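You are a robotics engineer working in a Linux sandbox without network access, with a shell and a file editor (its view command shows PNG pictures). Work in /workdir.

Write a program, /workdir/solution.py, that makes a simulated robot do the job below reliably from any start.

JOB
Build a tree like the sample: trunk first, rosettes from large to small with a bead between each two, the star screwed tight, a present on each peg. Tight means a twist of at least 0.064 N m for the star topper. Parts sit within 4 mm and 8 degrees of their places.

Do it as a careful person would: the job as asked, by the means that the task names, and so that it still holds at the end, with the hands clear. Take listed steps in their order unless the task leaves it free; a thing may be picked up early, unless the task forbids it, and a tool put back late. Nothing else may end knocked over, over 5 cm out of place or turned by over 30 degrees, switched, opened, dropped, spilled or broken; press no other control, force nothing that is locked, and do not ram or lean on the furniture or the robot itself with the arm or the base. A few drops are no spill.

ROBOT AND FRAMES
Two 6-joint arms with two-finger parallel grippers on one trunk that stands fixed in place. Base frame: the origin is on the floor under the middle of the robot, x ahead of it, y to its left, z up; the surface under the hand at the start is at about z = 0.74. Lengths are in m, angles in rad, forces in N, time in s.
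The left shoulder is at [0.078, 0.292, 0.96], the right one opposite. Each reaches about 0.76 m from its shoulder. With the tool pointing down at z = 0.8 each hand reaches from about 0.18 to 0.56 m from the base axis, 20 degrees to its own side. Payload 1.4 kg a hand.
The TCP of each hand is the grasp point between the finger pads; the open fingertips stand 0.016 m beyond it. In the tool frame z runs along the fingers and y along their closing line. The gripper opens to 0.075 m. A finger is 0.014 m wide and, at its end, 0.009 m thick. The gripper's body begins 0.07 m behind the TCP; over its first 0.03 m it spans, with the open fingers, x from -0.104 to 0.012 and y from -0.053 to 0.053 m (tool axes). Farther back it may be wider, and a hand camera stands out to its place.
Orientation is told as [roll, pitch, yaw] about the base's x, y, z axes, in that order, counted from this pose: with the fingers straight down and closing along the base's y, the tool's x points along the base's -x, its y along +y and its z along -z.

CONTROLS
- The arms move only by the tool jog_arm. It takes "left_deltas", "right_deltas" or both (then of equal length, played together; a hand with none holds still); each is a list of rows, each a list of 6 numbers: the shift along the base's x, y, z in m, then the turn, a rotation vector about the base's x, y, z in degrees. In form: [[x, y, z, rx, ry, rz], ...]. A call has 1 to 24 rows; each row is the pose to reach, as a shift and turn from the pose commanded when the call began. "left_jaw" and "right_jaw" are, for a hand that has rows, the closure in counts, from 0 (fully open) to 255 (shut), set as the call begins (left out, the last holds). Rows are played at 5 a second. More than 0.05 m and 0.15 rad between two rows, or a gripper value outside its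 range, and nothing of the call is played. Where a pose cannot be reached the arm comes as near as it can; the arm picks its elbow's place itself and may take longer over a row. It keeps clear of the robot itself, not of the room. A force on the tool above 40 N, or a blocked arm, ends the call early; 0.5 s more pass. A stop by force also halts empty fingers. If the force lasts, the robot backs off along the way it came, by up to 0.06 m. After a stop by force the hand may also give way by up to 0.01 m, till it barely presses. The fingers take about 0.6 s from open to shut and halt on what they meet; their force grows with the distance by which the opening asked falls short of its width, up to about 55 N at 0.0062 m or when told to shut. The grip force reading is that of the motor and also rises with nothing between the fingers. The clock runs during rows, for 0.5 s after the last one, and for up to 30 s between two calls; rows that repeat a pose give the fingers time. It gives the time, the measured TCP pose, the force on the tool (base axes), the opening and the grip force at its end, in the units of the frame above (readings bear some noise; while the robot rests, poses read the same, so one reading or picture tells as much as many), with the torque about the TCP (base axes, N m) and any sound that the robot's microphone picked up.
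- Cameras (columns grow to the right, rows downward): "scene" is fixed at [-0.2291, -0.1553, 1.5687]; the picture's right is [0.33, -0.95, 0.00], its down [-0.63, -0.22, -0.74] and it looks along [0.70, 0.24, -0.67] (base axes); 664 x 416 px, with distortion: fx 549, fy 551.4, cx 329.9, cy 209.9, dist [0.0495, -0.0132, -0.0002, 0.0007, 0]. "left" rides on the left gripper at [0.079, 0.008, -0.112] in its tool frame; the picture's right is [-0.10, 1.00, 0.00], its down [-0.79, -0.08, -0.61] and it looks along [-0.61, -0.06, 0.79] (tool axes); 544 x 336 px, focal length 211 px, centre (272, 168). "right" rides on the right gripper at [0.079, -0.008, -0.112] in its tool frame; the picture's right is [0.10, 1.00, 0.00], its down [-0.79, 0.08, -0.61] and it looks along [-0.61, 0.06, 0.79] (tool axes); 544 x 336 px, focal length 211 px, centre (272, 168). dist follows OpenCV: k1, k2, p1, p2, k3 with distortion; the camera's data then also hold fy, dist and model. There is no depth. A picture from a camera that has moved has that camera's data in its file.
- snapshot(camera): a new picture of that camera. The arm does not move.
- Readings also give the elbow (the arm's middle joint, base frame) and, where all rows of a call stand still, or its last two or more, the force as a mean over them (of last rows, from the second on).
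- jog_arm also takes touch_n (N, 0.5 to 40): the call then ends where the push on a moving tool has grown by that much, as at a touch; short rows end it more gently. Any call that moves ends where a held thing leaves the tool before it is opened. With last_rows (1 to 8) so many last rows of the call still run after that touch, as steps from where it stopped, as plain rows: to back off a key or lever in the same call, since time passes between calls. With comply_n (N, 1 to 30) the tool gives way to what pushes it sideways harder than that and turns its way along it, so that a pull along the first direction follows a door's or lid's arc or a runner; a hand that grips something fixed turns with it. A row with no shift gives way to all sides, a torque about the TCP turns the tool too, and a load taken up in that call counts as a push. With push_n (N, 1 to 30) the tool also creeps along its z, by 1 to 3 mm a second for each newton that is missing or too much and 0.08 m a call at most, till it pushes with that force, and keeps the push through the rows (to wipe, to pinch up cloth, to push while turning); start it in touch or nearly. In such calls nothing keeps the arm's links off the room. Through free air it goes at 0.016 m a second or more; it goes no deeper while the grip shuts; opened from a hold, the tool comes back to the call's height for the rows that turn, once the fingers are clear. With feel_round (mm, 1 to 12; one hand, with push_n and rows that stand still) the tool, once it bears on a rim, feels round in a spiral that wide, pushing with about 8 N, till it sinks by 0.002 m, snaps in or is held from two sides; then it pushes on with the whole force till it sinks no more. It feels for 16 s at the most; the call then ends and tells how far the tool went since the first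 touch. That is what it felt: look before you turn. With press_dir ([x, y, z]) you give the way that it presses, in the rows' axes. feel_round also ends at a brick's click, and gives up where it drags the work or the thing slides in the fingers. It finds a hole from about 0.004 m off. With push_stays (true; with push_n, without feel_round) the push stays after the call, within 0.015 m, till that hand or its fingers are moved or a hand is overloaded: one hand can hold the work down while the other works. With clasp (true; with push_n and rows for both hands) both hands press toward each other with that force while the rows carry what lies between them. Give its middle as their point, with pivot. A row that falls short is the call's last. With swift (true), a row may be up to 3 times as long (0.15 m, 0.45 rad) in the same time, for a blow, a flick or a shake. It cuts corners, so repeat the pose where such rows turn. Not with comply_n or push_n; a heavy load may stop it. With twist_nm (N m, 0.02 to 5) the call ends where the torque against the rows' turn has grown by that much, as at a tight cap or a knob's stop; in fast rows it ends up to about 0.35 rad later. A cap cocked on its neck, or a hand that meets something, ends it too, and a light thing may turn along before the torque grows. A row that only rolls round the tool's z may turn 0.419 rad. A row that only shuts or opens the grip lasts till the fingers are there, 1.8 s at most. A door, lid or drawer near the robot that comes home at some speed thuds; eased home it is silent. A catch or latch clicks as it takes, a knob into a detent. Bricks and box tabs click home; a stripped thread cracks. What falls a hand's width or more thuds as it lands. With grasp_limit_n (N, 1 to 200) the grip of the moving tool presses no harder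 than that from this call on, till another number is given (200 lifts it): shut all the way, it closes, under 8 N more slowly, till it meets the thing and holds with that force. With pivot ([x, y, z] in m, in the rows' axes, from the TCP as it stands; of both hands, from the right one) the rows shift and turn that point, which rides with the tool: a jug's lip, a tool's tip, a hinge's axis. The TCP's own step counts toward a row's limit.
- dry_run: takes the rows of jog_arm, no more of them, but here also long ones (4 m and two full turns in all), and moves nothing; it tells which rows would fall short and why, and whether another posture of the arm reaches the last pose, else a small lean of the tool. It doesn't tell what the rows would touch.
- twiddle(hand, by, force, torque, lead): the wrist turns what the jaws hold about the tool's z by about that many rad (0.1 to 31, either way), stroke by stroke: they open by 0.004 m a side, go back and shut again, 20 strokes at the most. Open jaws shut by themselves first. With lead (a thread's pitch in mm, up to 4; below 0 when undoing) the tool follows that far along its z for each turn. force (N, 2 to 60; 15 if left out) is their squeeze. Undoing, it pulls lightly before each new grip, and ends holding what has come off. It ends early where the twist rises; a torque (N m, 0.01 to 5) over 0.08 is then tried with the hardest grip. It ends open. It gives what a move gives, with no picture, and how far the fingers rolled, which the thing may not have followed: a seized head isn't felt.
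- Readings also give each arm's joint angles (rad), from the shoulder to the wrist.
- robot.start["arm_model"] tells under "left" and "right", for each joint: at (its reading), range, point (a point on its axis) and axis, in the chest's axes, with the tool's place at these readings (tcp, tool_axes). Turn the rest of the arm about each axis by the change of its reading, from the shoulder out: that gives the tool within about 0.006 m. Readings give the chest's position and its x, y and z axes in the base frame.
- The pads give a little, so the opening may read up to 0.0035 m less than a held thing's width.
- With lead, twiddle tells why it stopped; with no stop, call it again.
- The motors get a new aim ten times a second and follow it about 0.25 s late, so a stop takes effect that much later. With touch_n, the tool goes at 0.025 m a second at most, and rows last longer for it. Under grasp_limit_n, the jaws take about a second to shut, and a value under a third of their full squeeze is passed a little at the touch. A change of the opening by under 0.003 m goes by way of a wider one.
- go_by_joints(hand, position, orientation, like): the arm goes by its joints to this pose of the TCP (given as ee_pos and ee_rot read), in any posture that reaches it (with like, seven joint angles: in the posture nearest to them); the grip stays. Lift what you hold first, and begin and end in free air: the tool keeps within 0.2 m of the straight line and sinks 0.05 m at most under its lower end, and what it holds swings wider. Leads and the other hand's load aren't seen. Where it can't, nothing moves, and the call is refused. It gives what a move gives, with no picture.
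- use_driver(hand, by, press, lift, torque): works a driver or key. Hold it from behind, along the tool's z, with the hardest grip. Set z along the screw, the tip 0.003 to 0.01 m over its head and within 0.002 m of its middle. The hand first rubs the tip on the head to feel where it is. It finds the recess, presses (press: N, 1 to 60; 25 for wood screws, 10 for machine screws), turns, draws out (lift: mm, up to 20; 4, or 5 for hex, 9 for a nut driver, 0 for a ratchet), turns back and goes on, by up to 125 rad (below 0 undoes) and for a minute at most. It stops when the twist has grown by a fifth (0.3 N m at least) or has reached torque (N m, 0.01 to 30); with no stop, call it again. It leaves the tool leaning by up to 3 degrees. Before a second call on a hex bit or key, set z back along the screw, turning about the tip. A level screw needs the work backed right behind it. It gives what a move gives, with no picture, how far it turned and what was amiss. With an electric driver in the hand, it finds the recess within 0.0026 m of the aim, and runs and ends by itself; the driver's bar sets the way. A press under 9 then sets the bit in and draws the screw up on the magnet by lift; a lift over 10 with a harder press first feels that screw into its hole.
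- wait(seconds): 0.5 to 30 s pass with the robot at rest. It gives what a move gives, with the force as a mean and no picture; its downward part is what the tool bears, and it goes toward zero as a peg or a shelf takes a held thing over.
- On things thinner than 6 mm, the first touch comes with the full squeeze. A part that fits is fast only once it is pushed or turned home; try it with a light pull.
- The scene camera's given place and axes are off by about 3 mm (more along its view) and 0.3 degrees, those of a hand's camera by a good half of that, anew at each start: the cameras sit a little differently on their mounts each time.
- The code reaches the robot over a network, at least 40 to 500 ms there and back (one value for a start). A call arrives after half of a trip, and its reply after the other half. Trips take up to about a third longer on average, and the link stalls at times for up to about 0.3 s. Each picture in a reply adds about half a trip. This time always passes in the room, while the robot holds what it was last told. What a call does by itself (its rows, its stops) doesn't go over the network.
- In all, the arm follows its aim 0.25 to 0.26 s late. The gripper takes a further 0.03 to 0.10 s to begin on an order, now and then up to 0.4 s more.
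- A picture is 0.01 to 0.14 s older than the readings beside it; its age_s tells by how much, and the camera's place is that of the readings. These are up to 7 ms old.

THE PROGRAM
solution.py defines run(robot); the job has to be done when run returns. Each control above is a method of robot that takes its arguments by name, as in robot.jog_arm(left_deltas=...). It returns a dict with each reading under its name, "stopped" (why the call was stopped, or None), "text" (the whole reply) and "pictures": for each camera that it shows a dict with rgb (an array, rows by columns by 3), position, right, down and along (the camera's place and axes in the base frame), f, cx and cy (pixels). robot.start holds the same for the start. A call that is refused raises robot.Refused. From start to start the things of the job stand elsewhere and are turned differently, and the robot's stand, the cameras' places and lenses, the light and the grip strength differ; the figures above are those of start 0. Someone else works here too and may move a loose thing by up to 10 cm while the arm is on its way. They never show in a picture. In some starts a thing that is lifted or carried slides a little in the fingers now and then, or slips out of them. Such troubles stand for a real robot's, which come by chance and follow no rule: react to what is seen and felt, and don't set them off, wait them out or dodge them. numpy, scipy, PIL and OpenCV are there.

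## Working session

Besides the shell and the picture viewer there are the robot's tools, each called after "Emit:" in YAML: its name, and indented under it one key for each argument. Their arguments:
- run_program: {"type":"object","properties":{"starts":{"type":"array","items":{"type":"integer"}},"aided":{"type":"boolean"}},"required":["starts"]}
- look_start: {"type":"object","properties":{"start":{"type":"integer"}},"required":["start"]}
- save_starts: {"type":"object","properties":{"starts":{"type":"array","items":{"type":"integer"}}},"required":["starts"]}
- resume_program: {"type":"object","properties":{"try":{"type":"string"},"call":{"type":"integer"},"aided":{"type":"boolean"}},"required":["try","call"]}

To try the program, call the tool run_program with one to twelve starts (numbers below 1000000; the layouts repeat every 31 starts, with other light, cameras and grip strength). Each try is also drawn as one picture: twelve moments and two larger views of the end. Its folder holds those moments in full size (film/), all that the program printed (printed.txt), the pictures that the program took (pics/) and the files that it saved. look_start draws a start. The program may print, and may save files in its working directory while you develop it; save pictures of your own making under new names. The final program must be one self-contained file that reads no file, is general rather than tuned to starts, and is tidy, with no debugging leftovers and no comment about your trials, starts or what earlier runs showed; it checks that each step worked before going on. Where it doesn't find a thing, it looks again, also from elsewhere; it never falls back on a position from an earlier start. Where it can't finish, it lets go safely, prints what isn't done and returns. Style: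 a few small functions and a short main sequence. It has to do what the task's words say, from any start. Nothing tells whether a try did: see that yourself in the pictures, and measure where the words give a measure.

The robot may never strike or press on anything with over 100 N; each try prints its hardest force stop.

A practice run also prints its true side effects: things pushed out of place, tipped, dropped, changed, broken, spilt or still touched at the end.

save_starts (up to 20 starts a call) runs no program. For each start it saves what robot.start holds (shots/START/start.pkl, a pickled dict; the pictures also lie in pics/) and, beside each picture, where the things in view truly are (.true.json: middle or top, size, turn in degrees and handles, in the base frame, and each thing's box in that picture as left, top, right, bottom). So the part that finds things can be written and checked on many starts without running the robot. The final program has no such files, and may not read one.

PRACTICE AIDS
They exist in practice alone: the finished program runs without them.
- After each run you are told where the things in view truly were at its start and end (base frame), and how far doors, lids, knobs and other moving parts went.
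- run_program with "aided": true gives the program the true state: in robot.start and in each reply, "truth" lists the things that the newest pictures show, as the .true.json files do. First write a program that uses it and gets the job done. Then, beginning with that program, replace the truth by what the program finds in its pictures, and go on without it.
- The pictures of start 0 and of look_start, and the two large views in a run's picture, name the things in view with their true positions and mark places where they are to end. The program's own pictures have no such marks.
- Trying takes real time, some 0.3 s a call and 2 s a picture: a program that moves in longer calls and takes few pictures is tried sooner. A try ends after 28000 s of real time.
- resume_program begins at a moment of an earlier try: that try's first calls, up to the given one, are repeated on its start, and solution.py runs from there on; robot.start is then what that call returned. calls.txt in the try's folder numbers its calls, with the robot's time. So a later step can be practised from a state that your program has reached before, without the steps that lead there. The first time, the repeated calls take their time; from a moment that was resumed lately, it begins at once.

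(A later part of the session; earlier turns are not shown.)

```bash
cd /workdir && cat dev/debug.py; cat runs/032_start222/printed.txt | head -30; wc -l runs/032_start222/log.txt; cat dev/tr.py
```

```text
# ---------------- development only ----------------
import pickle, time, traceback
np.set_printoptions(precision=1, suppress=True, linewidth=200)
_LOG = open("log.txt", "w"); _PICS = []; _FITS = []; _J = []
def _log(*a):
    t = _J[0].hands.state["time"] if _J else 0
    print("%6.1f" % t, *a, file=_LOG); _LOG.flush()
def print_both(*a):
    _log("PRINT", *a); __import__("builtins").print(*a)
_print = print
def print(*a, **k):
    if k: return _print(*a, **k)
    _log("PRINT", *a); _print(*a)
def _wrap(owner, name, after=None, before=None):
    f = getattr(owner, name) if not isinstance(owner, dict) else owner[name]
    def g(*a, **k):
        if before: before(*a, **k)
        r = f(*a, **k)
        if after: after(r, *a, **k)
        return r
    if isinstance(owner, dict): owner[name] = g
    else: setattr(owner, name, g)
def _mm(v): return (np.asarray(v) * 1e3).round(1).tolist()
_wrap(Job, "__init__", lambda r, s, *a: _J.append(s))
class _Spy:
    def __init__(s, robot): s.r = robot; s.start = robot.start; s.n = 0; s.Refused = robot.Refused; s.truth = None
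    def __getattr__(s, name):
        def call(**k):
            r = getattr(s.r, name)(**k); s.n += 1
            if name == "snapshot": s.last = r; s.truth = r.get("truth")
            if r.get("stopped") or r.get("heard") or any("reach" in x for x in r): _log("CALL", s.n, name, "stopped:", r.get("stopped"), "heard:", r.get("heard"), [x for x in r if "reach" in x])
            return r
        return call
def _snapped(p, s, name):
    p.n = len(_PICS)
    _PICS.append(dict(name=name, data=s.robot.last["pictures"][name], pose=(p.pose.p, p.pose.R), truth=s.robot.truth, call=s.robot.n,
                      state={a: b for a, b in s.state.items() if a not in ("pictures", "truth", "text")}))
_wrap(Hands, "snap", _snapped)
def _located(fit, picture, shape, pose, *a, **k):
    if hasattr(picture, "n"):
        _FITS.append(dict(n=picture.n, shape=(shape.colours, shape.pieces, shape.shown), start=(pose.p, pose.R), fit=(fit.pose.p, fit.pose.R), support=fit.support))
        _log("   locate #%d" % picture.n, picture.name, shape.colours[-1], "sup %.2f" % fit.support, _mm(fit.pose.p - pose.p))
_wrap(globals(), "locate", _located)
def _lag(s, side): return _mm(s.read(side).p - s.told[side].p)
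_wrap(Hands, "play", lambda r, s, side, poses, **k: _log("      play", s.robot.n, side[0], "at", _mm(s.pose(side).world(PAD_CORNER)), "yt %.0f %.0f" % (s.pose(side).yaw, s.pose(side).tilt), "lag", _lag(s, side), "w %.1f" % (s.opening(side) * 1e3), "F", s.state[side + "_wrist_force"], "Tz", s.state[side + "_wrist_torque"][2], r or ""))
_wrap(Job, "take", lambda r, s, g, seen: _log("took; width %.1f" % (s.hold.width * 1e3), "foot-corner", _mm(g.pose().R @ (s.hold.grip.p - PAD_CORNER))),
      lambda s, g, seen: _log("TAKE", g.thing.kind, "r%.0f" % (g.thing.radius * 1e3), g.side, "yaw%+.0f tilt %d roll %d gap %.0f room %.0f" % (wrap(g.yaw - radial(g.side, seen.p)), g.tilt, g.roll, g.gap * 1e3, s.arms[g.side].room(g.pose(seen.p)) * 1e3), _mm(seen.p), "call", s.hands.robot.n))
_wrap(Job, "offset_from", lambda r, s, *a, **k: _log("offset NONE") if r is None else _log("offset", _mm(r), "top-pin", _mm(s.foot() - r - a[0].p)))
_wrap(Job, "find_star", lambda r, s, side: _log("FOUND STAR", side, _mm(r - s.bench.stand.p)))
_wrap(Job, "find_grip", lambda r, s: _log("grip", s.hold.thing.kind, r is not None, "%.2f" % _FITS[-1]["support"], _mm(_FITS[-1]["fit"][0] - _FITS[-1]["start"][0])))
_Z = []
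def _sunk(r, s, top, *a, **k):
    _log("sink", s.hold.thing.kind, r, "lean %.0f" % s.hold.lean, "z:", " ".join("%.0f" % ((z - top[2]) * 1e3) for z in _Z))
_wrap(Job, "sink", _sunk, lambda *a, **k: _Z.clear())
_wrap(Hands, "move", lambda *a, **k: _Z.append(_J[0].foot()[2]) if _J[0].hold else None)
_wrap(Job, "set_down", lambda r, s, *a: _log("SET DOWN at", _mm(s.bench.loose[-1].pose.p)))
_wrap(Job, "shows_seated", lambda r, s, *a: _log("seat", s.unsure.kind, r, "#%d" % (len(_PICS) - 1), "blob %.2f fit %.2f" % (_L["search_shape"].support, _L["fit_shape"].support), _mm(_L["fit_shape"].pose.p - a[1])))
_L = {}
_wrap(globals(), "search_shape", lambda r, *a, **k: _L.update(search_shape=r))
_wrap(globals(), "fit_shape", lambda r, *a, **k: _L.update(fit_shape=r))
_wrap(globals(), "find_standing", lambda r, ps, t: _log("standing", t.kind, [p.n for p in ps], None if r is None else _mm(r.p - t.pose.p)))
_wrap(Job, "survey", lambda r, s, *a, **k: _log("SURVEY", len(_PICS), s.bench.all_found(), _mm(s.bench.stand.p), "yaw %.1f" % bearing(s.bench.stand.R[:, 0]), [(t.kind[:2], round(t.radius * 1e3), *np.round(t.pose.p[:2] * 1e3).astype(int).tolist()) for t in s.bench.loose]))
_wrap(Job, "stroke", lambda r, s, *a: _log("stroke", r[0], "plate %.0f" % bearing(s.bench.tree[-1].pose.R[:, 0]), "w %.0f" % (_W[0] * 1e3), "Tz", _W[1], "strain", _mm(r[1][:2]), "drift", _mm(a[2][:2]), [(t["name"][:4], t["centre"], t["yaw"], t["tilt"]) for t in s.hands.state.get("truth", []) if t["name"] in ("star topper", "tree stand")]))
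_W = [0, 0]
def _swung(r, s, side, *a, **k): _W[:] = s.hands.opening(side), s.hands.state[side + "_wrist_torque"][2]
_wrap(Job, "swing", _swung)
_run = run
def run(robot):
    try:
        _run(_Spy(robot))
    except Exception:
        _log(traceback.format_exc()); _print(traceback.format_exc()[-600:])
    finally:
        cal = {n: c.values for n, c in _J[0].hands.calibrations.items()}
        for d in _PICS: d["data"] = dict(d["data"], rgb=cv2.imencode(".png", d["data"]["rgb"])[1].tobytes())
        pickle.dump((_PICS, _FITS, cal), open("debug.pkl", "wb"))
T: the hand does not get down to the present.
T: the hand does not get down to the present.
T: the hand does not get down to the present.
T: no hand can get at the part.
T: no hand can get at the part.
T: the hand does not get down to the present.
T: no hand can get at the part.
T: no hand can get at the part.
T: the part is not to be seen.
T: no hand can get at the part.
T: no hand can get at the part.
T: the part is not to be seen.
T: no hand can get at the part.
T: no hand can get at the part.
T: the part is not to be seen.
T: no hand can get at the part.
Not done: the second present
2763 runs/032_start222/log.txt
"tr.py RUN name [n0 n1]: true positions of a kind of thing over the pictures, when they change"
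import sys,pickle
P=pickle.load(open(f'/workdir/runs/{sys.argv[1]}/debug.pkl','rb'))[0]; seen=[]
for n,d in enumerate(P):
    for t in d['truth'] or []:
        if sys.argv[2] in t['name'] and (t['centre'],t['tilt']) not in seen:
            seen.append((t['centre'],t['tilt'])); print('#%d'%n,d['name'],'t %.0f'%d['state']['time'],t['name'],t['centre'],t['tilt'])
```

```bash
cd /workdir && for r in 222 253 191; do echo == $r; grep -E "TAKE present|PRINT|SET DOWN|took|SURVEY" runs/032_start$r/log.txt | grep -B0 -A1 -E "present|PRINT|SET|SURVEY" | cut -c1-260 | grep -v "^--" | grep -vE "SURVEY" | head -50; OMP_NUM_THREADS=1 python dev/tr.py 032_start$r present | head -20; done
```

```text
== 222
  64.7 TAKE present r14 left yaw-15 tilt 53 roll 0 gap 10 room 11 [721.7, 49.9, 741.2] call 31
  76.5 took; width 27.0 foot-corner [-2.2, 1.6, -10.5]
  93.6 SET DOWN at [580.0, -180.0, 740.0]
 126.8 TAKE present r14 right yaw+15 tilt 64 roll -22 gap -4 room 6 [727.0, 1.9, 739.3] call 56
 153.2 PRINT T: the hand does not get down to the present.
 212.6 TAKE present r14 right yaw+15 tilt 64 roll -22 gap -4 room 4 [728.0, 3.7, 739.2] call 102
 242.3 PRINT T: the hand does not get down to the present.
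 300.6 TAKE present r14 right yaw+21 tilt 65 roll -28 gap -5 room 7 [726.9, 2.1, 739.4] call 148
 326.5 PRINT T: the hand does not get down to the present.
 385.8 PRINT T: no hand can get at the part.
 440.2 PRINT T: no hand can get at the part.
 510.7 TAKE present r14 left yaw-27 tilt 62 roll 28 gap -1 room 4 [729.4, -15.6, 740.2] call 245
 519.8 PRINT T: the hand does not get down to the present.
 573.3 took; width 29.3 foot-corner [-2.5, 2.3, -11.5]
1630.1 TAKE present r14 right yaw-0 tilt 47 roll 0 gap 30 room 147 [586.1, -178.1, 737.8] call 889
1637.7 took; width 26.8 foot-corner [-2.3, -0.5, -14.4]
1661.4 PRINT T: no hand can get at the part.
1707.2 PRINT T: no hand can get at the part.
1751.0 PRINT T: the part is not to be seen.
1790.2 PRINT T: no hand can get at the part.
1835.0 PRINT T: no hand can get at the part.
1880.2 PRINT T: the part is not to be seen.
1922.0 PRINT T: no hand can get at the part.
1967.4 PRINT T: no hand can get at the part.
2012.0 PRINT T: the part is not to be seen.
2051.4 PRINT T: no hand can get at the part.
2063.9 PRINT Not done: the second present
#0 left t 4 round present [0.722, 0.055, 0.755] 0
#0 left t 4 round present [0.729, -0.005, 0.755] 0
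#11 left t 88 round present [0.573, -0.169, 0.776] 0
#12 right t 115 round present [0.585, -0.18, 0.755] 0
#67 left t 528 round present [0.731, -0.004, 0.755] 0
#189 right t 1647 round present [0.609, -0.077, 0.801] 1
#191 right t 1648 round present [0.609, -0.07, 0.799] 1
#193 right t 1661 round present [0.609, -0.07, 0.775] 0
== 253
  65.0 PRINT T: the present is not where it was.
 140.2 TAKE present r14 right yaw+12 tilt 64 roll -22 gap -4 room 7 [727.1, 3.2, 740.4] call 64
 167.7 PRINT T: the hand does not get down to the present.
 241.0 TAKE present r14 right yaw+12 tilt 64 roll -22 gap -4 room 7 [727.0, 3.5, 740.5] call 115
 268.2 PRINT T: the hand does not get down to the present.
 342.3 TAKE present r14 right yaw+12 tilt 63 roll -22 gap -3 room 5 [726.8, 2.9, 740.4] call 166
 357.1 took; width 28.1 foot-corner [-2.2, -2.9, -18.0]
 371.8 SET DOWN at [580.0, -180.0, 740.0]
 400.9 took; width 29.5 foot-corner [-1.8, 1.7, -8.1]
1545.2 TAKE present r14 right yaw-0 tilt 47 roll 0 gap 30 room 151 [581.5, -177.9, 738.2] call 738
1553.2 took; width 26.8 foot-corner [-3.4, -0.8, -15.3]
1576.0 PRINT T: no hand can get at the part.
1603.6 PRINT T: no hand can get at the part.
1630.6 PRINT T: no hand can get at the part.
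1657.8 PRINT T: no hand can get at the part.
1684.5 PRINT T: no hand can get at the part.
1711.2 PRINT T: no hand can get at the part.
1737.4 PRINT T: no hand can get at the part.
1764.6 PRINT T: no hand can get at the part.
1792.3 PRINT T: no hand can get at the part.
1819.1 PRINT T: no hand can get at the part.
1829.6 PRINT Not done: the second present
#0 left t 5 round present [0.722, 0.055, 0.755] 0
#0 left t 5 round present [0.729, -0.005, 0.755] 0
#8 left t 62 round present [0.788, 0.038, 0.755] 0
#46 right t 367 round present [0.578, -0.18, 0.791] 4
#47 left t 388 round present [0.58, -0.182, 0.755] 0
#134 right t 1564 round present [0.615, -0.081, 0.8] 1
#136 right t 1566 round present [0.615, -0.073, 0.799] 1
#138 right t 1576 round present [0.616, -0.072, 0.775] 0
== 191
  61.5 TAKE present r14 left yaw-15 tilt 53 roll 0 gap 14 room 9 [721.2, 49.5, 742.5] call 25
  74.4 took; width 27.0 foot-corner [-1.3, 0.9, -10.5]
  91.9 SET DOWN at [580.0, -180.0, 740.0]
 121.7 PRINT T: the present is not where it was.
 176.5 took; width 29.0 foot-corner [-2.4, 2.2, -12.0]
1318.3 TAKE present r14 right yaw-0 tilt 47 roll 0 gap 30 room 145 [587.1, -175.0, 739.3] call 640
1326.3 took; width 26.9 foot-corner [-3.3, -0.8, -15.3]
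1349.3 PRINT T: no hand can get at the part.
1376.9 PRINT T: no hand can get at the part.
1403.7 PRINT T: no hand can get at the part.
1429.6 PRINT T: no hand can get at the part.
1456.5 PRINT T: no hand can get at the part.
1483.1 PRINT T: no hand can get at the part.
1509.5 PRINT T: no hand can get at the part.
1536.6 PRINT T: no hand can get at the part.
1563.5 PRINT T: no hand can get at the part.
1590.1 PRINT T: no hand can get at the part.
1599.9 PRINT Not done: the second present
#0 left t 5 round present [0.722, 0.055, 0.755] 0
#0 left t 5 round present [0.729, -0.005, 0.755] 0
#9 left t 86 round present [0.575, -0.166, 0.776] 1
#10 right t 114 round present [0.586, -0.178, 0.755] 0
#11 right t 118 round present [0.817, 0.027, 0.755] 0
#105 right t 1337 round present [0.609, -0.08, 0.798] 1
#107 right t 1339 round present [0.606, -0.074, 0.796] 1
#109 right t 1349 round present [0.607, -0.074, 0.775] 0
```

```bash
cd /workdir && cat src/p1_geom.py
```

```text
"""Builds the paper tree: trunk, rosettes and beads on the rod, the star on top, presents on the pegs.

The first pictures map the table and show how the hands truly lie. Each part is then looked at closely, taken,
lined up over its pin by both hands' cameras, guided down and looked at in its place. After any trouble the
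table is mapped anew and the step is tried again.
"""
import functools
import itertools
from dataclasses import dataclass

import cv2
import numpy as np
from scipy.optimize import least_squares
from scipy.spatial.transform import Rotation

# The work, in metres. Heights of the stand count from the floor, those of parts from their foot.
TABLE, DECK, SHOULDER_OF_ROD, ROD_TOP = 0.740, 0.760, 0.9825, 0.9955
PEG_OFFSET, PEG_HEIGHT, STAR_MIDDLE = 0.088, 0.010, 0.043
ROSETTE_RADII, PAPER_RIM, PAPER_TOP = (0.070, 0.061, 0.052, 0.043, 0.034, 0.026), 0.006, 0.010
RADII = {"trunk": 0.015, "bead": 0.011, "rosette": 0.0105, "present": 0.014, "star": 0.025}
HEIGHTS = {"trunk": 0.028, "bead": 0.016, "rosette": 0.019, "present": 0.030, "star": 0.069}
GRIP_HEIGHTS = {"trunk": 0.009, "bead": 0.003, "rosette": 0.012, "present": 0.014, "star": 0.035}
# The patch of colour by which a part shows from afar: the height at which it seems to lie, and its area.
PATCH_HEIGHTS = {"trunk": 0.014, "bead": 0.008, "rosette": 0.014, "present": -0.004, "star": 0.035}
PATCH_AREAS = {"trunk": 10e-4, "bead": 3.7e-4, "rosette": 3.8e-4, "present": 3.1e-4, "star": 13e-4}
# The parts as (kind, radius), in the order of building.
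TREE = [("trunk", RADII["trunk"]),
        *[part for radius in ROSETTE_RADII for part in (("rosette", radius), ("bead", RADII["bead"]))][:-1],
        ("star", RADII["star"])]
PARTS = TREE + [("present", RADII["present"])] * 2
# The wall to the left: its distance from the stand, and the room that is assumed until the stand is found.
WALL_FROM_STAND, NEAREST_WALL = 0.505, 0.385

# The robot. Points on the hand are given in the tool's axes.
SIDES = ("left", "right")
OTHER = {"left": "right", "right": "left"}
OUTWARD = {"left": 1, "right": -1}
UP = np.array([0.0, 0.0, 1.0])
TOOL_DOWN = np.diag([-1.0, 1.0, -1.0])
UPPER_ARM, FOREARM, FOREARM_BEND, WRIST_DROP = 0.264, 0.2522, 0.2402, 0.0740
WRIST, WRIST_RANGE = np.array([-0.044, 0.0, -0.166]), np.array([1.536, 1.536, 2.059])
PAD_CORNER = np.array([0.0042, 0.0, 0.016])
CAMERA = np.array([0.079, 0.0, -0.112])
FULL_OPENING, GRIP_FORCE, GRIP_DEPTH, HOVER = 0.075, 15, 0.002, 0.013
# Shifts (up, back, aside) by which a hand may leave a pose or come to it.
STEPS_BACK = ((.05, 0, 0), (.12, 0, 0), (.02, .06, 0), (.07, .06, 0), (.03, .12, 0), (.14, .10, 0),
              (.03, .02, .025), (.03, .02, -.025), (.04, .08, .04), (.04, .08, -.04))


# Geometry and the arms

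def unit(v):
    return v / np.linalg.norm(v, axis=-1, keepdims=True)


def cross(a, b):
    return np.array([a[1] * b[2] - a[2] * b[1], a[2] * b[0] - a[0] * b[2], a[0] * b[1] - a[1] * b[0]])


def turn(vector):
    return cv2.Rodrigues(np.asarray(vector, float))[0]


def turn_vector(matrix):
    return Rotation.from_matrix(matrix).as_rotvec()


def heading(degrees):
    return np.array([np.cos(np.radians(degrees)), np.sin(np.radians(degrees)), 0.0])


def bearing(v):
    return np.degrees(np.arctan2(v[1], v[0]))


def wrap(angle, period=360.0):
    return (angle + period / 2) % period - period / 2


def at_height(point, z):
    return np.array([point[0], point[1], z])


@dataclass
class Pose:
    p: np.ndarray
    R: np.ndarray

    @staticmethod
    def aimed(point, yaw, tilt, local=np.zeros(3), roll=0.0):
        """Fingers heading `yaw` and raised by `tilt` from straight down, with tool point `local` at `point`."""
        R = turn(UP * np.radians(yaw)) @ turn([0, -np.radians(tilt), 0]) @ TOOL_DOWN @ turn(UP * np.radians(roll))
        return Pose(point - R @ local, R)

    @staticmethod
    def upright(foot, yaw=0.0):
        return Pose(np.array(foot, float), turn(UP * np.radians(yaw)))

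    @property
    def yaw(self):
        return bearing(self.R[:, 1]) - 90

    @property
    def tilt(self):
        return np.degrees(np.arctan2(-self.R[2, 0], -self.R[2, 2]))

    def world(self, local):
        return local @ self.R.T + self.p

    def local(self, world):
        return (world - self.p) @ self.R

    def shifted(self, shift):
        return Pose(self.p + shift, self.R)

    def turned(self, vector, pivot):
        R = turn(vector)
        return Pose(pivot + R @ (self.p - pivot), R @ self.R)

    def carrying(self, other):
        return Pose(self.world(other.p), self.R @ other.R)

    def seen_from(self, other):
        return Pose(other.local(self.p), other.R.T @ self.R)

    def toward(self, goal, share):
        return Pose(self.p + (goal.p - self.p) * share, turn(turn_vector(goal.R @ self.R.T) * share) @ self.R)

    def steps_to(self, goal, shift, angle):
        w = turn_vector(goal.R @ self.R.T)
        n = int(max(1, np.ceil(np.linalg.norm(goal.p - self.p) / shift), np.ceil(np.linalg.norm(w) / angle)))
        return [Pose(self.p + (goal.p - self.p) * k / n, turn(w * k / n) @ self.R) for k in range(1, n + 1)]


def arm_base(side):
    return np.array([0.06, 0.3 * OUTWARD[side], 0.96])


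def radial(side, point):
    """The heading from an arm's first joint to a point."""
    return bearing(point - arm_base(side))


def posture(side, pose, offsets=np.zeros(3)):
    """Points and axes of the six joints for a tool pose, and the room (m) left to the nearest limit.

    `offsets` is how far the wrist's joints truly stand from their readings."""
    base, wrist, along = arm_base(side), pose.world(WRIST), pose.R[:, 2]
    out = unit(at_height(wrist - base, 0))
    across = cross(UP, out)
    ahead = unit(cross(along, across))
    shoulder, bend = base + 0.02 * out, wrist + WRIST_DROP * cross(ahead, across)
    span = bend - shoulder
    length = np.linalg.norm(span)
    opening = np.arccos(np.clip((UPPER_ARM ** 2 + length ** 2 - FOREARM ** 2) / (2 * UPPER_ARM * length), -1, 1))
    rise = np.arctan2(span[2], span @ out) + opening
    elbow = shoulder + UPPER_ARM * (np.cos(rise) * out + np.sin(rise) * UP)
    slope = np.arctan2((bend - elbow)[2], (bend - elbow) @ out) - FOREARM_BEND
    pitch = slope - np.arctan2(ahead[2], ahead @ out) + np.pi / 2
    roll = np.arctan2(pose.R[:, 1] @ ahead, -pose.R[:, 0] @ ahead)
    angles = min(*(WRIST_RANGE - np.abs([pitch, np.arcsin(along @ across), roll] - offsets)), 3.0 - rise)
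    room = min(UPPER_ARM + FOREARM - length, length - 0.10, 0.15 * angles, (wrist - base) @ out - 0.08)
    points = np.array([base, shoulder, elbow, bend, wrist, wrist])
    return points, np.array([UP, across, across, across, ahead, along]), room


def paced(side, start, goal, depth=4):
    """Splits a step where it bends or straightens a nearly straight elbow, which the readings follow only slowly."""
    slack = [UPPER_ARM + FOREARM - np.linalg.norm(np.subtract(*posture(side, end)[0][[1, 3]])) for end in (start, goal)]
    if depth == 0 or np.ptp(slack) < 15 * max(min(slack), 0.005) ** 2:
        return [goal]
    middle = start.toward(goal, 0.5)
    return paced(side, start, middle, depth - 1) + paced(side, middle, goal, depth - 1)


def hand_spheres(side, opening):
    """Spheres (x, y, z, radius) in the tool's axes; the first six are the ends of the fingers."""
    finger = [(-.001, .002, .011, .005), (-.004, .005, -.004, .009), (-.008, .007, -.030, .015),
              (-.004, .007, -.056, .016), (-.034, .007, -.048, .017), (-.062, .007, -.060, .016),
              (-.089, .008, -.062, .016)]
    fingers = [(x, s * (y + opening / 2), z, r) for x, y, z, r in finger for s in (-1, 1)]
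    body = [(x, y, -.084, .017) for x in (-.090, -.068, -.046, -.023, -.001) for y in (-.035, -.012, .012, .035)]
    motor = [(-.044, 0, z, .034) for z in (-.12, -.15, -.18)]
    camera = [(.084, .008 * OUTWARD[side], -.119, .018), (.050, 0, -.130, .012), (.020, 0, -.140, .012)]
    return np.array(fingers + body + motor + camera)


def arm_spheres(side, joints, axes, pose, opening):
    local = hand_spheres(side, opening)
    links = np.vstack([np.linspace(joints[2], joints[3], 7), joints[4] + 0.055 * axes[4]])
    return np.vstack([np.c_[pose.world(local[:, :3]), local[:, 3]], np.c_[links, np.full(len(links), 0.04)]])


def gaps_to_columns(spheres, columns):
    """For each sphere, the gap to the nearest upright cylinder (x, y, radius, top)."""
    sideways = np.linalg.norm(spheres[:, None, :2] - columns[:, :2], axis=2) - columns[:, 2]
    above = spheres[:, 2:3] - columns[:, 3]
    inside = np.minimum(np.maximum(sideways, above), 0)
    return (np.hypot(np.maximum(sideways, 0), np.maximum(above, 0)) + inside).min(1) - spheres[:, 3]


class Calibration:
    """How a hand and a camera truly lie: six joint offsets, a shift of the arm, and the camera's seat."""
    SPREAD = np.r_[np.radians([.5, .6, .6, 2.2, 2.2, 2.2]), [.004] * 3, .0015, .0015, .003, np.radians([.25] * 3)]

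    def __init__(self, name):
        self.name, self.values, self.shift = name, np.zeros(15), np.zeros(3)

    def set(self, values, pictures):
        self.values, self.shift = values, np.zeros(3)
        if self.name in SIDES:
            rest = Pose.aimed(arm_base(self.name) + [0.24, 0, 0], 0, 0)
            self.shift = values[6:9] + rest.p - self.true(rest).p
        for picture in pictures:
            if picture.name == self.name:
                self.correct(picture)

    def true(self, read):
        points, axes, _ = posture(self.name, read)
        for point, axis, offset in zip(points[::-1], axes[::-1], self.values[5::-1]):
            read = read.turned(axis * offset, point)
        return read.shifted(self.shift)

    def reading(self, true):
        read = true
        for _ in range(3):
            read = read.carrying(true.seen_from(self.true(read)))
        return read

    def posture(self, true):
        points, axes, room = posture(self.name, true.shifted(-self.shift), self.values[3:6])
        return points + self.shift, axes, room

    def room(self, true):
        return self.posture(true)[2]

    def spheres(self, true, opening):
        return arm_spheres(self.name, *self.posture(true)[:2], true, opening)

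    def correct(self, picture):
        picture.pose = picture.read.carrying(Pose(self.values[9:12], turn(self.values[12:])))
        if self.name in SIDES:
            picture.tool = self.true(picture.read_tool)
            picture.pose = picture.tool.carrying(picture.pose.seen_from(picture.read_tool))
        return picture


@dataclass
class Space:
    """What one arm has to keep clear of, and what its hand is like meanwhile."""
    arm: Calibration
    columns: np.ndarray
    opening: float
    load: np.ndarray = None
    other_arm: np.ndarray = None
    table: float = TABLE

    def gap(self, pose):
        """The least gap round the arm at a pose; far below zero where it can't get there."""
        joints, axes, room = self.arm.posture(pose)
        if room < 0.004:
            return room - 0.1
        spheres = arm_spheres(self.arm.name, joints, axes, pose, self.opening)
        least = (spheres[6:, 2] - spheres[6:, 3]).min() - self.table
        if self.load is not None:
            spheres = np.vstack([spheres, np.c_[pose.world(self.load[:, :3]), self.load[:, 3]]])
        if self.other_arm is not None:
            apart = np.linalg.norm(spheres[:, None, :3] - self.other_arm[:, :3], axis=2)
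            least = min(least, (apart - spheres[:, 3:] - self.other_arm[:, 3]).min() - 0.03)
        return min(least, gaps_to_columns(spheres, self.columns).min())

    def route(self, start, goal):
        """The shortest way by at most two via poses that widens its margin as it leaves its ends."""
        base, sign = arm_base(self.arm.name), OUTWARD[self.arm.name]
        if self.gap(start) < 0:
            for aside, up in itertools.product((0, -.02, .02, -.04, .04), np.arange(0.01, 0.1, 0.01)):
                lifted = start.shifted(UP * up + start.R[:, 1] * aside)
                way = self.gap(lifted) > 0.002 and self.route(lifted, goal)
                if way:
                    return [lifted, *way]
        vias = [end.shifted(UP * up - heading(end.yaw) * back + end.R[:, 1] * aside) for end in (start, goal)
                for up, back, aside in STEPS_BACK]
        vias += [Pose.aimed(at_height(base + radius * heading(sign * yaw), z), sign * yaw, np.clip(goal.tilt, 25, 50))
                 for yaw in range(-60, 31, 15) for radius in (.31, .38, .46) for z in (.88, .97, 1.07)]
        nodes = [start, goal, *vias]
        ends = [(end.p, max(self.gap(end), 0)) for end in (start, goal)]
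        lengths = np.array([[np.linalg.norm(a.p - b.p) + 0.15 * np.linalg.norm(a.R - b.R) for b in nodes]
                            for a in nodes])

        @functools.cache
        def gaps(a, b):
            """Along a leg: the gap that there is and the one that is wanted."""
            found = [(1.0, 0.0)]
            for pose in nodes[a].steps_to(nodes[b], 0.02, 0.1)[:-1 if b == 1 else None]:
                found.append((self.gap(pose), min(0.035, *(gap + 0.2 * np.linalg.norm(pose.p - p) for p, gap in ends))))
                if found[-1][0] < -0.006:
                    break
            return found

        @functools.cache
        def clear(leg, share, allowance):
            return all(gap >= share * wanted - allowance for gap, wanted in gaps(*leg))

        inner = [k for k in range(2, len(nodes)) if self.gap(nodes[k]) > 0.005]
        ways = [(0, *via, 1) for count in range(3) for via in itertools.permutations(inner, count)]
        ways.sort(key=lambda way: lengths[way[:-1], way[1:]].sum() + 0.05 * len(way))
        for margin, way in itertools.product(((0.85, 0.0003), (0.55, 0.001), (0.3, 0.0015), (0.2, 0.006)), ways):
            if all(clear(leg, *margin) for leg in (way[:2], way[-2:], way[1:3]) if len(leg) == 2):
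                return [nodes[k] for k in way[1:]]
        return None
```

```bash
cd /workdir && cat dev/x8.py; OMP_NUM_THREADS=1 python dev/x8.py 2>&1 | tail -40; grep -A16 "TAKE present r14 right yaw+15" runs/032_start222/log.txt | head -22 | cut -c1-200
```

```text
"rolled grasps: where the hand ended against its goal, and which spheres are nearest"
import sys,re,glob; sys.path.insert(0,'/workdir/dev')
from lib import *
G=load(); globals().update(G)
for f in sorted(glob.glob('/workdir/runs/02[6-9]_start*/log.txt')+glob.glob('/workdir/runs/03*_start*/log.txt')):
    L=open(f).read().split('\n')
    for i,l in enumerate(L):
        m=re.search(r'TAKE present r14 (\w+) yaw(\S+) tilt (\d+) roll (-?[1-9]\d*) gap (\S+) room (\S+) (\[.*\])',l)
        if not m: continue
        side,off,tilt,roll,seen=m[1],float(m[2]),int(m[3]),int(m[4]),np.array(eval(m[7]))/1e3
        yaw=radial(side,seen)+off; g=Grasp(side,Thing('present',Pose.upright(seen),.014),yaw,tilt,.028,roll); goal=g.pose().world(PAD_CORNER)
        prev=None
        for k in L[i+1:i+40]:
            mm=re.search(r'play \d+ . at (\[.*?\]) yt (\S+) (\S+) lag .* w (\S+) F (\[.*?\])',k)
            if 'PRINT' in k: w='trouble'; break
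            if mm and float(mm[4])<35: w=mm[4]; break
            if mm: prev=mm
        d=np.array(eval(prev[1]))/1e3-goal
        sv=[re.search(r'SURVEY \d+ \w+ (\[.*?\]) yaw (\S+)',x) for x in L[:i] if 'SURVEY' in x][-1]
        B=Bench(); B.stand=Pose.upright(np.array(eval(sv[1]))/1e3,float(sv[2])); B.sample=B.stand.p+[.33,0,0]; B.wall=1
        j,a,_=posture(side,g.pose()); S=arm_spheres(side,j,a,g.pose(),g.opening); gp=gaps_to_columns(S,B.columns([])); tb=S[:,2]-S[:,3]-TABLE; tb[:6]=1
        print(f.split('/')[3],off,tilt,roll,'gap',m[5],'room',m[6],'ahead %.1f aside %.1f up %.1f'%(d@heading(yaw)*1e3,d@heading(yaw+90)*1e3,d[2]*1e3),'w',w,'F',prev[5],'deck',[(int(k),round(gp[k]*1e3)) for k in gp.argsort()[:2]],'table',[(int(k),round(tb[k]*1e3)) for k in tb.argsort()[:1]],'seen z %.1f'%(seen[2]*1e3))
027_start129 -21.0 62 35 gap -0 room 12 ahead 8.0 aside -16.2 up 5.8 w 0.0 F [3.7, 0.0, 6.7] deck [(37, -2), (4, 0)] table [(37, 7)] seen z 739.5
027_start36 -20.0 62 28 gap 0 room 14 ahead 3.5 aside -15.2 up 0.3 w 0.0 F [0.2, 1.5, 6.3] deck [(37, -8), (22, 1)] table [(37, 6)] seen z 743.6
027_start98 9.0 61 -22 gap 1 room 2 ahead -1.0 aside -5.2 up 0.5 w 28.4 F [-3.6, -4.7, 2.2] deck [(37, -2), (5, 2)] table [(37, 0)] seen z 738.6
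028_start129 12.0 62 -22 gap -1 room 3 ahead 0.7 aside -0.1 up 0.8 w 28.6 F [-0.5, -0.2, 0.1] deck [(5, 4), (37, 4)] table [(37, -2)] seen z 739.6
028_start36 15.0 62 -22 gap -1 room 3 ahead 1.0 aside 0.2 up 1.5 w 28.7 F [0.0, -0.9, 0.2] deck [(5, 5), (21, 8)] table [(37, 1)] seen z 741.9
028_start5 18.0 61 -22 gap 0 room 1 ahead 0.8 aside 0.1 up 1.2 w 27.6 F [0.3, 0.6, -0.2] deck [(5, 4), (21, 10)] table [(37, 1)] seen z 740.1
028_start98 12.0 63 -22 gap -4 room 4 ahead 1.2 aside -0.6 up 2.8 w 28.5 F [0.0, -0.1, 0.3] deck [(37, 2), (5, 3)] table [(37, -4)] seen z 740.3
029_start76 9.0 66 -35 gap -3 room 19 ahead 1.0 aside -4.5 up 3.8 w 22.4 F [0.9, -0.9, 3.0] deck [(0, 6), (2, 14)] table [(37, -8)] seen z 735.1
031_start191 12.0 63 -22 gap -4 room 4 ahead 1.0 aside -0.7 up 1.4 w 28.5 F [0.6, -0.2, -0.6] deck [(5, 2), (37, 4)] table [(37, -4)] seen z 739.8
031_start222 12.0 63 -28 gap -5 room 7 ahead 1.3 aside -6.0 up 5.7 w 22.5 F [3.6, -1.8, 1.6] deck [(5, -1), (21, 5)] table [(37, -1)] seen z 739.4
032_start222 15.0 64 -22 gap -4 room 6 ahead -15.8 aside -5.3 up 27.0 w trouble F [-1.2, 0.0, -1.7] deck [(5, 2), (7, 8)] table [(37, -7)] seen z 739.3
032_start222 15.0 64 -22 gap -4 room 4 ahead -15.1 aside -4.9 up 26.9 w trouble F [-1.6, -0.5, 0.0] deck [(5, 2), (37, 7)] table [(37, -7)] seen z 739.2
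032_start222 21.0 65 -28 gap -5 room 7 ahead -15.3 aside -5.4 up 27.6 w trouble F [5.4, 2.1, -1.5] deck [(5, -2), (17, 0)] table [(37, -6)] seen z 739.4
032_start222 -27.0 62 28 gap -1 room 4 ahead -16.6 aside 6.8 up 23.3 w trouble F [-5.6, 1.4, -0.4] deck [(4, 3), (37, 5)] table [(37, 3)] seen z 740.2
032_start253 12.0 64 -22 gap -4 room 7 ahead -13.2 aside -4.7 up 31.9 w trouble F [3.0, 1.8, -0.3] deck [(5, 2), (37, 2)] table [(37, -6)] seen z 740.4
032_start253 12.0 64 -22 gap -4 room 7 ahead -12.1 aside -4.4 up 31.3 w trouble F [-0.9, 0.2, 0.5] deck [(37, 2), (5, 2)] table [(37, -6)] seen z 740.5
032_start253 12.0 63 -22 gap -3 room 5 ahead 1.1 aside -1.7 up 2.9 w 28.1 F [3.7, 1.0, -0.2] deck [(37, 3), (5, 3)] table [(37, -4)] seen z 740.4
 126.8 TAKE present r14 right yaw+15 tilt 64 roll -22 gap -4 room 6 [727.0, 1.9, 739.3] call 56
 129.9       play 57 r at [730.1, 3.6, 765.6] yt 49 63 lag [1.4, 0.4, 4.2] w 46.0 F [-1.4, 0.0, 1.0] Tz 0.03 
 131.2       play 58 r at [730.6, 3.3, 761.2] yt 49 63 lag [1.8, 0.2, 5.8] w 46.0 F [0.7, 0.0, 1.9] Tz -0.1 
 133.6       play 59 r at [730.5, 3.1, 760.8] yt 49 63 lag [1.8, -0.0, 5.4] w 46.0 F [-0.2, -0.1, 1.4] Tz -0.03 
 134.7       play 60 r at [730.8, 3.0, 761.2] yt 49 63 lag [2.0, -0.1, 5.8] w 46.0 F [2.3, 1.2, 3.2] Tz -0.2 
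 137.1       play 61 r at [730.7, 3.0, 760.8] yt 49 63 lag [1.9, -0.1, 5.4] w 46.0 F [0.3, 0.0, 2.1] Tz -0.05 
 138.2       play 62 r at [731.0, 2.8, 761.2] yt 49 63 lag [2.1, -0.3, 5.8] w 46.0 F [0.1, -1.1, 2.2] Tz -0.12 
 140.6       play 63 r at [731.0, 2.8, 761.2] yt 49 63 lag [2.1, -0.3, 5.8] w 46.0 F [1.1, -0.8, 2.8] Tz -0.07 
 141.7       play 64 r at [731.2, 2.3, 761.1] yt 48 63 lag [2.3, -0.8, 5.6] w 46.0 F [-4.9, -2.6, 4.1] Tz -0.11 
 144.1       play 65 r at [731.1, 2.8, 761.5] yt 48 63 lag [2.2, -0.3, 6.1] w 46.0 F [-2.0, -0.2, 3.8] Tz -0.11 
 145.2       play 66 r at [731.3, 2.8, 761.7] yt 48 63 lag [2.3, -0.3, 6.2] w 46.0 F [-2.3, -0.7, 3.4] Tz -0.15 
 147.6       play 67 r at [731.3, 2.8, 761.8] yt 48 63 lag [2.3, -0.3, 6.3] w 46.0 F [-1.6, -0.8, 3.7] Tz -0.1 
 148.7       play 68 r at [731.1, 2.8, 762.4] yt 48 64 lag [2.1, -0.3, 6.9] w 46.0 F [-2.2, -1.5, 4.6] Tz -0.12 
 149.7       play 69 r at [731.2, 2.6, 762.4] yt 48 64 lag [2.2, -0.5, 6.9] w 46.0 F [-2.0, -0.6, 3.1] Tz -0.09 
 152.3       play 70 r at [716.3, -8.0, 770.6] yt 49 62 lag [-5.2, 2.1, -15.4] w 46.0 F [4.0, 2.2, -1.3] Tz -0.01 
 153.2       play 71 r at [719.7, -11.0, 782.3] yt 50 62 lag [-1.7, -0.9, -3.6] w 46.0 F [-1.2, 0.0, -1.7] Tz 0.02 
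 153.2 PRINT T: the hand does not get down to the present.
--
 212.6 TAKE present r14 right yaw+15 tilt 64 roll -22 gap -4 room 4 [728.0, 3.7, 739.2] call 102
 216.9       play 103 r at [732.0, 5.7, 768.6] yt 49 63 lag [2.4, 0.7, 7.2] w 46.1 F [1.0, -0.1, 0.3] Tz 0.01 
 218.4       play 104 r at [731.9, 5.8, 759.6] yt 49 63 lag [2.3, 0.9, 4.3] w 46.1 F [-4.3, -1.5, 3.5] Tz -0.04 
 220.8       play 105 r at [732.5, 4.9, 760.4] yt 49 63 lag [2.9, -0.0, 5.1] w 46.1 F [0.0, -0.4, 2.2] Tz -0.09 
```

```bash
cd /workdir && cat dev/mv.py; OMP_NUM_THREADS=1 python dev/mv.py 029 030 031 032 2>&1 | tail -50 | cut -c1-220
```

```text
"mover's displacements over runs"
import sys,pickle,glob,re,numpy as np,os
for d in sorted(sum((glob.glob(f'/workdir/runs/{r}_start*') for r in sys.argv[1:]),[])):
    try: P=pickle.load(open(d+'/debug.pkl','rb'))[0]
    except Exception: continue
    log=open(d+'/log.txt').read()
    sets=[np.array(eval(m))[:2]/1e3 for m in re.findall(r'SET DOWN at (\[.*?\])',log)]
    known=[]; out=[]; last={}
    for n,p in enumerate(P):
        for t in p['truth'] or []:
            if not any(k in t['name'] for k in('bead','rosette','trunk','present','star top')): continue
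            c=np.array(t['centre'])
            if c[2]>{'star topper':.776,'round present':.757,'tree trunk':.756}.get(t['name'],.752): continue
            key=(t['name'],round(t['size'][0],2) if 'ros' in t['name'] else 0)
            m=[k for k in known if k[0]==key and np.linalg.norm(k[1]-c[:2])<.012]
            if m: m[0][2]=n; continue
            if n>6 and not any(np.linalg.norm(s-c[:2])<.015 for s in sets):
                cand=[k for k in known if k[0]==key and np.linalg.norm(k[1]-c[:2])<.11]
                out.append((t['name'],c[:2].tolist(),'t%.0f'%p['state']['time'],[(k[1].tolist()) for k in cand][:2], t['tilt']))
            known.append([key,c[:2],n])
    for o in out: print(os.path.basename(d),*o)
029_start160 round present [0.71, 0.059] t77 [[0.722, 0.055], [0.729, -0.005]] 0
029_start160 round present [0.769, 0.039] t154 [[0.722, 0.055], [0.729, -0.005]] 0
029_start179 tree trunk [0.39, -0.196] t104 [[0.413, -0.291]] 0
029_start181 paper rosette [0.463, 0.351] t282 [[0.378, 0.311]] 0
029_start184 paper rosette [0.521, -0.448] t496 [[0.454, -0.406]] 0
029_start76 round present [0.74, -0.084] t1377 [[0.708, -0.087]] 0
029_start78 tree trunk [0.302, -0.259] t43 [[0.324, -0.191]] 0
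030_start186 spacer bead [0.37, -0.074] t489 [[0.446, -0.079], [0.331, 0.013]] 0
030_start198 paper rosette [0.402, -0.307] t389 [[0.374, -0.231]] 0
031_start191 spacer bead [0.522, 0.026] t563 [[0.486, 0.084], [0.505, -0.04]] 0
031_start200 tree trunk [0.432, -0.137] t76 [[0.384, -0.179]] 0
031_start200 paper rosette [0.423, 0.359] t451 [[0.465, 0.279]] 0
031_start222 round present [0.444, -0.026] t164 [] 90
031_start222 round present [0.251, 0.019] t621 [] 46
031_start222 spacer bead [0.445, 0.117] t796 [[0.482, 0.154], [0.486, 0.084]] 0
032_start191 round present [0.817, 0.027] t118 [[0.722, 0.055], [0.729, -0.005]] 0
032_start217 spacer bead [0.407, 0.139] t591 [[0.356, 0.189], [0.342, 0.093]] 85
032_start221 paper rosette [0.387, -0.267] t115 [[0.468, -0.244]] 0
032_start224 tree trunk [0.371, -0.095] t73 [[0.367, -0.138]] 90
032_start225 tree trunk [0.439, -0.204] t82 [[0.406, -0.237]] 0
032_start227 tree trunk [0.322, -0.29] t75 [[0.305, -0.304]] 0
032_start227 spacer bead [0.279, 0.064] t302 [[0.337, 0.114], [0.288, 0.011]] 0
032_start228 tree trunk [0.392, -0.209] t78 [[0.349, -0.268]] 0
032_start228 paper rosette [0.426, 0.098] t372 [[0.438, 0.086]] 0
032_start253 round present [0.788, 0.038] t62 [[0.722, 0.055], [0.729, -0.005]] 0
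```

```bash
cd /workdir && cat dev/x9.py; echo ------; cat dev/x4.py; echo -----; cat dev/lib.py; cat dev/mk.sh; ls /tmp/ed.py; diff src_031/p5_job.py src/p5_job.py; diff src_031/p1_geom.py src/p1_geom.py
```

```text
"plain grasps: miss against the goal just before closing"
import sys,re,glob; sys.path.insert(0,'/workdir/dev')
from lib import *
G=load(); globals().update(G); D=[]
for f in sorted(glob.glob('/workdir/runs/029_start*/log.txt')+glob.glob('/workdir/runs/03*_start*/log.txt')):
    L=open(f).read().split('\n')
    for i,l in enumerate(L):
        m=re.search(r'TAKE (\w+) r\d+ (\w+) yaw(\S+) tilt (\d+) roll 0 gap (\S+) room (\S+) (\[.*\])',l)
        if not m: continue
        seen=np.array(eval(m[7]))/1e3; yaw=radial(m[2],seen)+float(m[3]); g=Grasp(m[2],Thing(m[1],Pose.upright(seen),.014),yaw,int(m[4]),.028); goal=g.pose().world(PAD_CORNER)
        prev=None; w0=None
        for k in L[i+1:i+40]:
            mm=re.search(r'play \d+ . at (\[.*?\]) yt (\S+) (\S+) lag .* w (\S+) F (\[.*?\])',k)
            if 'PRINT' in k: w='trouble'; break
            if mm and w0 is None: w0=float(mm[4])
            if mm and float(mm[4])<w0-6: w=mm[4]; break
            if mm: prev=mm
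        d=(np.array(eval(prev[1]))/1e3-goal)*1e3; D.append(np.linalg.norm(d))
        if D[-1]>4: print(f.split('/')[3],m[1],m[4],'gap',m[5],'room',m[6],d.round(1),w,prev[5])
print(len(D),np.percentile(D,[50,90,99]))
------

def run(robot):
    job=Job(robot); H=job.hands; B=job.bench; job.survey()
    def tr(tag,side):
        H.snap(side); _log('TRUTH',tag,'#%d'%(len(_PICS)-1),[(t['centre'],t['tilt']) for t in robot.truth if t['name']=='round present'])
    take=Job.take
    def took(s,g,seen):
        tr('before',g.side)
        try: take(s,g,seen)
        finally: H.rest(g.side); tr('lifted',g.side)
    Job.take=took
    down=Job.set_down
    def downed(s,*a):
        side=s.hold.side; down(s,*a); tr('down',side)
    Job.set_down=downed
    def first():
        if job.hold: job.put_back()
        job.bring_forward()
    job.attempt(first)
-----
import glob,pickle,sys,os
def load(upto=9):
    g={}
    src=''.join(open(f).read() for f in sorted(glob.glob('/workdir/src/p*.py')) if int(os.path.basename(f)[1])<=upto)
    import types; m=types.ModuleType('sol'); sys.modules['sol']=m
    open('/tmp/sol_dev.py','w').write(src)
    exec(compile(src,'/tmp/sol_dev.py','exec'),m.__dict__); return {k:v for k,v in m.__dict__.items() if not k.startswith('__')}
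import numpy as np,cv2
np.set_printoptions(precision=4,suppress=True,linewidth=200)
def tile(ims,nc,f='/workdir/dev/a.png'):
    ims=list(ims); h=max(i.shape[0] for i in ims); w=max(i.shape[1] for i in ims)
    ims=[np.pad(i,((0,h-i.shape[0]),(0,w-i.shape[1]),(0,0))) for i in ims]
    while len(ims)%nc: ims.append(np.zeros_like(ims[0]))
    cv2.imwrite(f,np.vstack([np.hstack(ims[i:i+nc]) for i in range(0,len(ims),nc)]))
K={'tree trunk':'trunk','spacer bead':'bead','paper rosette':'rosette','round present':'present','star topper':'star'}
def setup(g,upto=9):
    g.update(load(upto)); globals().update(load(upto))
def readpose(st,h): return Pose(np.array(st[h+'_ee_pos']),Rotation.from_euler('xyz',st[h+'_ee_rot']).as_matrix()@TOOL_DOWN)
def crop(p,items,sc=5,h=32,text=''):
    "items: list of (shape,pose); crop round the first"
    px=[p.project(pose.world(outline(p,shape,pose)[0])) for shape,pose in items]
    c=np.round(px[0].mean(0) if len(px[0]) else p.project(items[0][1].p)).astype(int); c=np.clip(c,0,np.array(p.light.shape[::-1]))
    im=np.pad((255*p.linear[:,:,::-1]**(1/2.2)).astype(np.uint8),((h,h),(h,h),(0,0)))[c[1]:c[1]+2*h,c[0]:c[0]+2*h]
    im=cv2.resize(im,None,fx=sc,fy=sc,interpolation=cv2.INTER_CUBIC)
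    for u in (np.vstack(px)-c+h+.5)*sc-.5: cv2.circle(im,tuple(np.round(u).astype(int).tolist()),1,(255,255,0),-1)
    if p.name!='scene': im=im[::-1,::-1].copy()
    cv2.putText(im,text,(3,15),0,.5,(255,0,255)); return im
#!/bin/bash
# dev/mk.sh [extra files]: builds solution.py with the debug wrapper; "dev/mk.sh final" builds the clean one
cd /workdir
if [ "$1" = final ]; then cat src/p*.py > solution.py; else cat src/p*.py "$@" dev/debug.py > solution.py; fi
python -m py_compile solution.py && wc -l solution.py
/tmp/ed.py
92c92
<         self.moves_left = 7
---
>         self.moves_left, self.troubled = 7, []
104a105,113
>     def troubles_at(self, pose):
>         return sum(np.linalg.norm(pose.p - bad.p) < 0.06 and np.linalg.norm(pose.R - bad.R) < 0.15
>                    for bad in self.troubled)
> 
>     def ease(self, side, pose):
>         """Counted like a gap: a pose is worth less near the arm's limits, and where there has been trouble."""
>         room = self.arms[side].room(pose)
>         return np.interp(room, (0, 0.015, 0.03, 0.08), (-0.015, -0.005, -0.002, 0)) - 0.003 * self.troubles_at(pose)
> 
179c188,190
<                 space = Space(self.arms[side], columns + FAR_MARGINS if roll else columns, grasp.opening)
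---
>                 space = Space(self.arms[side], columns, grasp.opening)
>                 if roll:
>                     space.columns, space.table = columns + FAR_MARGINS, TABLE + FAR_MARGINS[-1]
181d191
<                 ease = np.interp(space.arm.room(grasp.pose()), (0, 0.015, 0.03, 0.08), (-0.015, -0.005, -0.002, 0))
183c193
<                 grasp.merit = min(grasp.gap, 3 * grasp.gap, 0.012) + ease - awkward
---
>                 grasp.merit = min(grasp.gap, 3 * grasp.gap, 0.012) + self.ease(side, grasp.pose()) - awkward
249c259,260
<         if self.hands.pose(side).world(PAD_CORNER)[2] > goal.world(PAD_CORNER)[2] + 0.0065:
---
>         miss = self.hands.pose(side).world(PAD_CORNER)[2] - goal.world(PAD_CORNER)[2]
>         if miss > (0.0035 + 0.0015 * self.troubles_at(goal) if grasp.roll else 0.0065):
469,470c480,481
<             way = (seat, seat + UP * 0.025, seat + UP * 0.012 - heading(yaw) * 0.04)
<             return min(0.012, *(space.gap(hold.tool_for(foot, yaw)) for foot in way)) - abs(yaw - outward) * 5e-5
---
>             way = [hold.tool_for(seat + shift, yaw) for shift in (UP * 0.025, 0, UP * 0.012 - heading(yaw) * 0.04)]
>             return min(0.012, *map(space.gap, way)) + self.ease(side, way[0]) - abs(yaw - outward) * 5e-5
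644a656
>                 self.troubled += map(self.hands.pose, SIDES)
255a256
>     table: float = TABLE
263c264
<         least = (spheres[6:, 2] - spheres[6:, 3]).min() - TABLE
---
>         least = (spheres[6:, 2] - spheres[6:, 3]).min() - self.table
```

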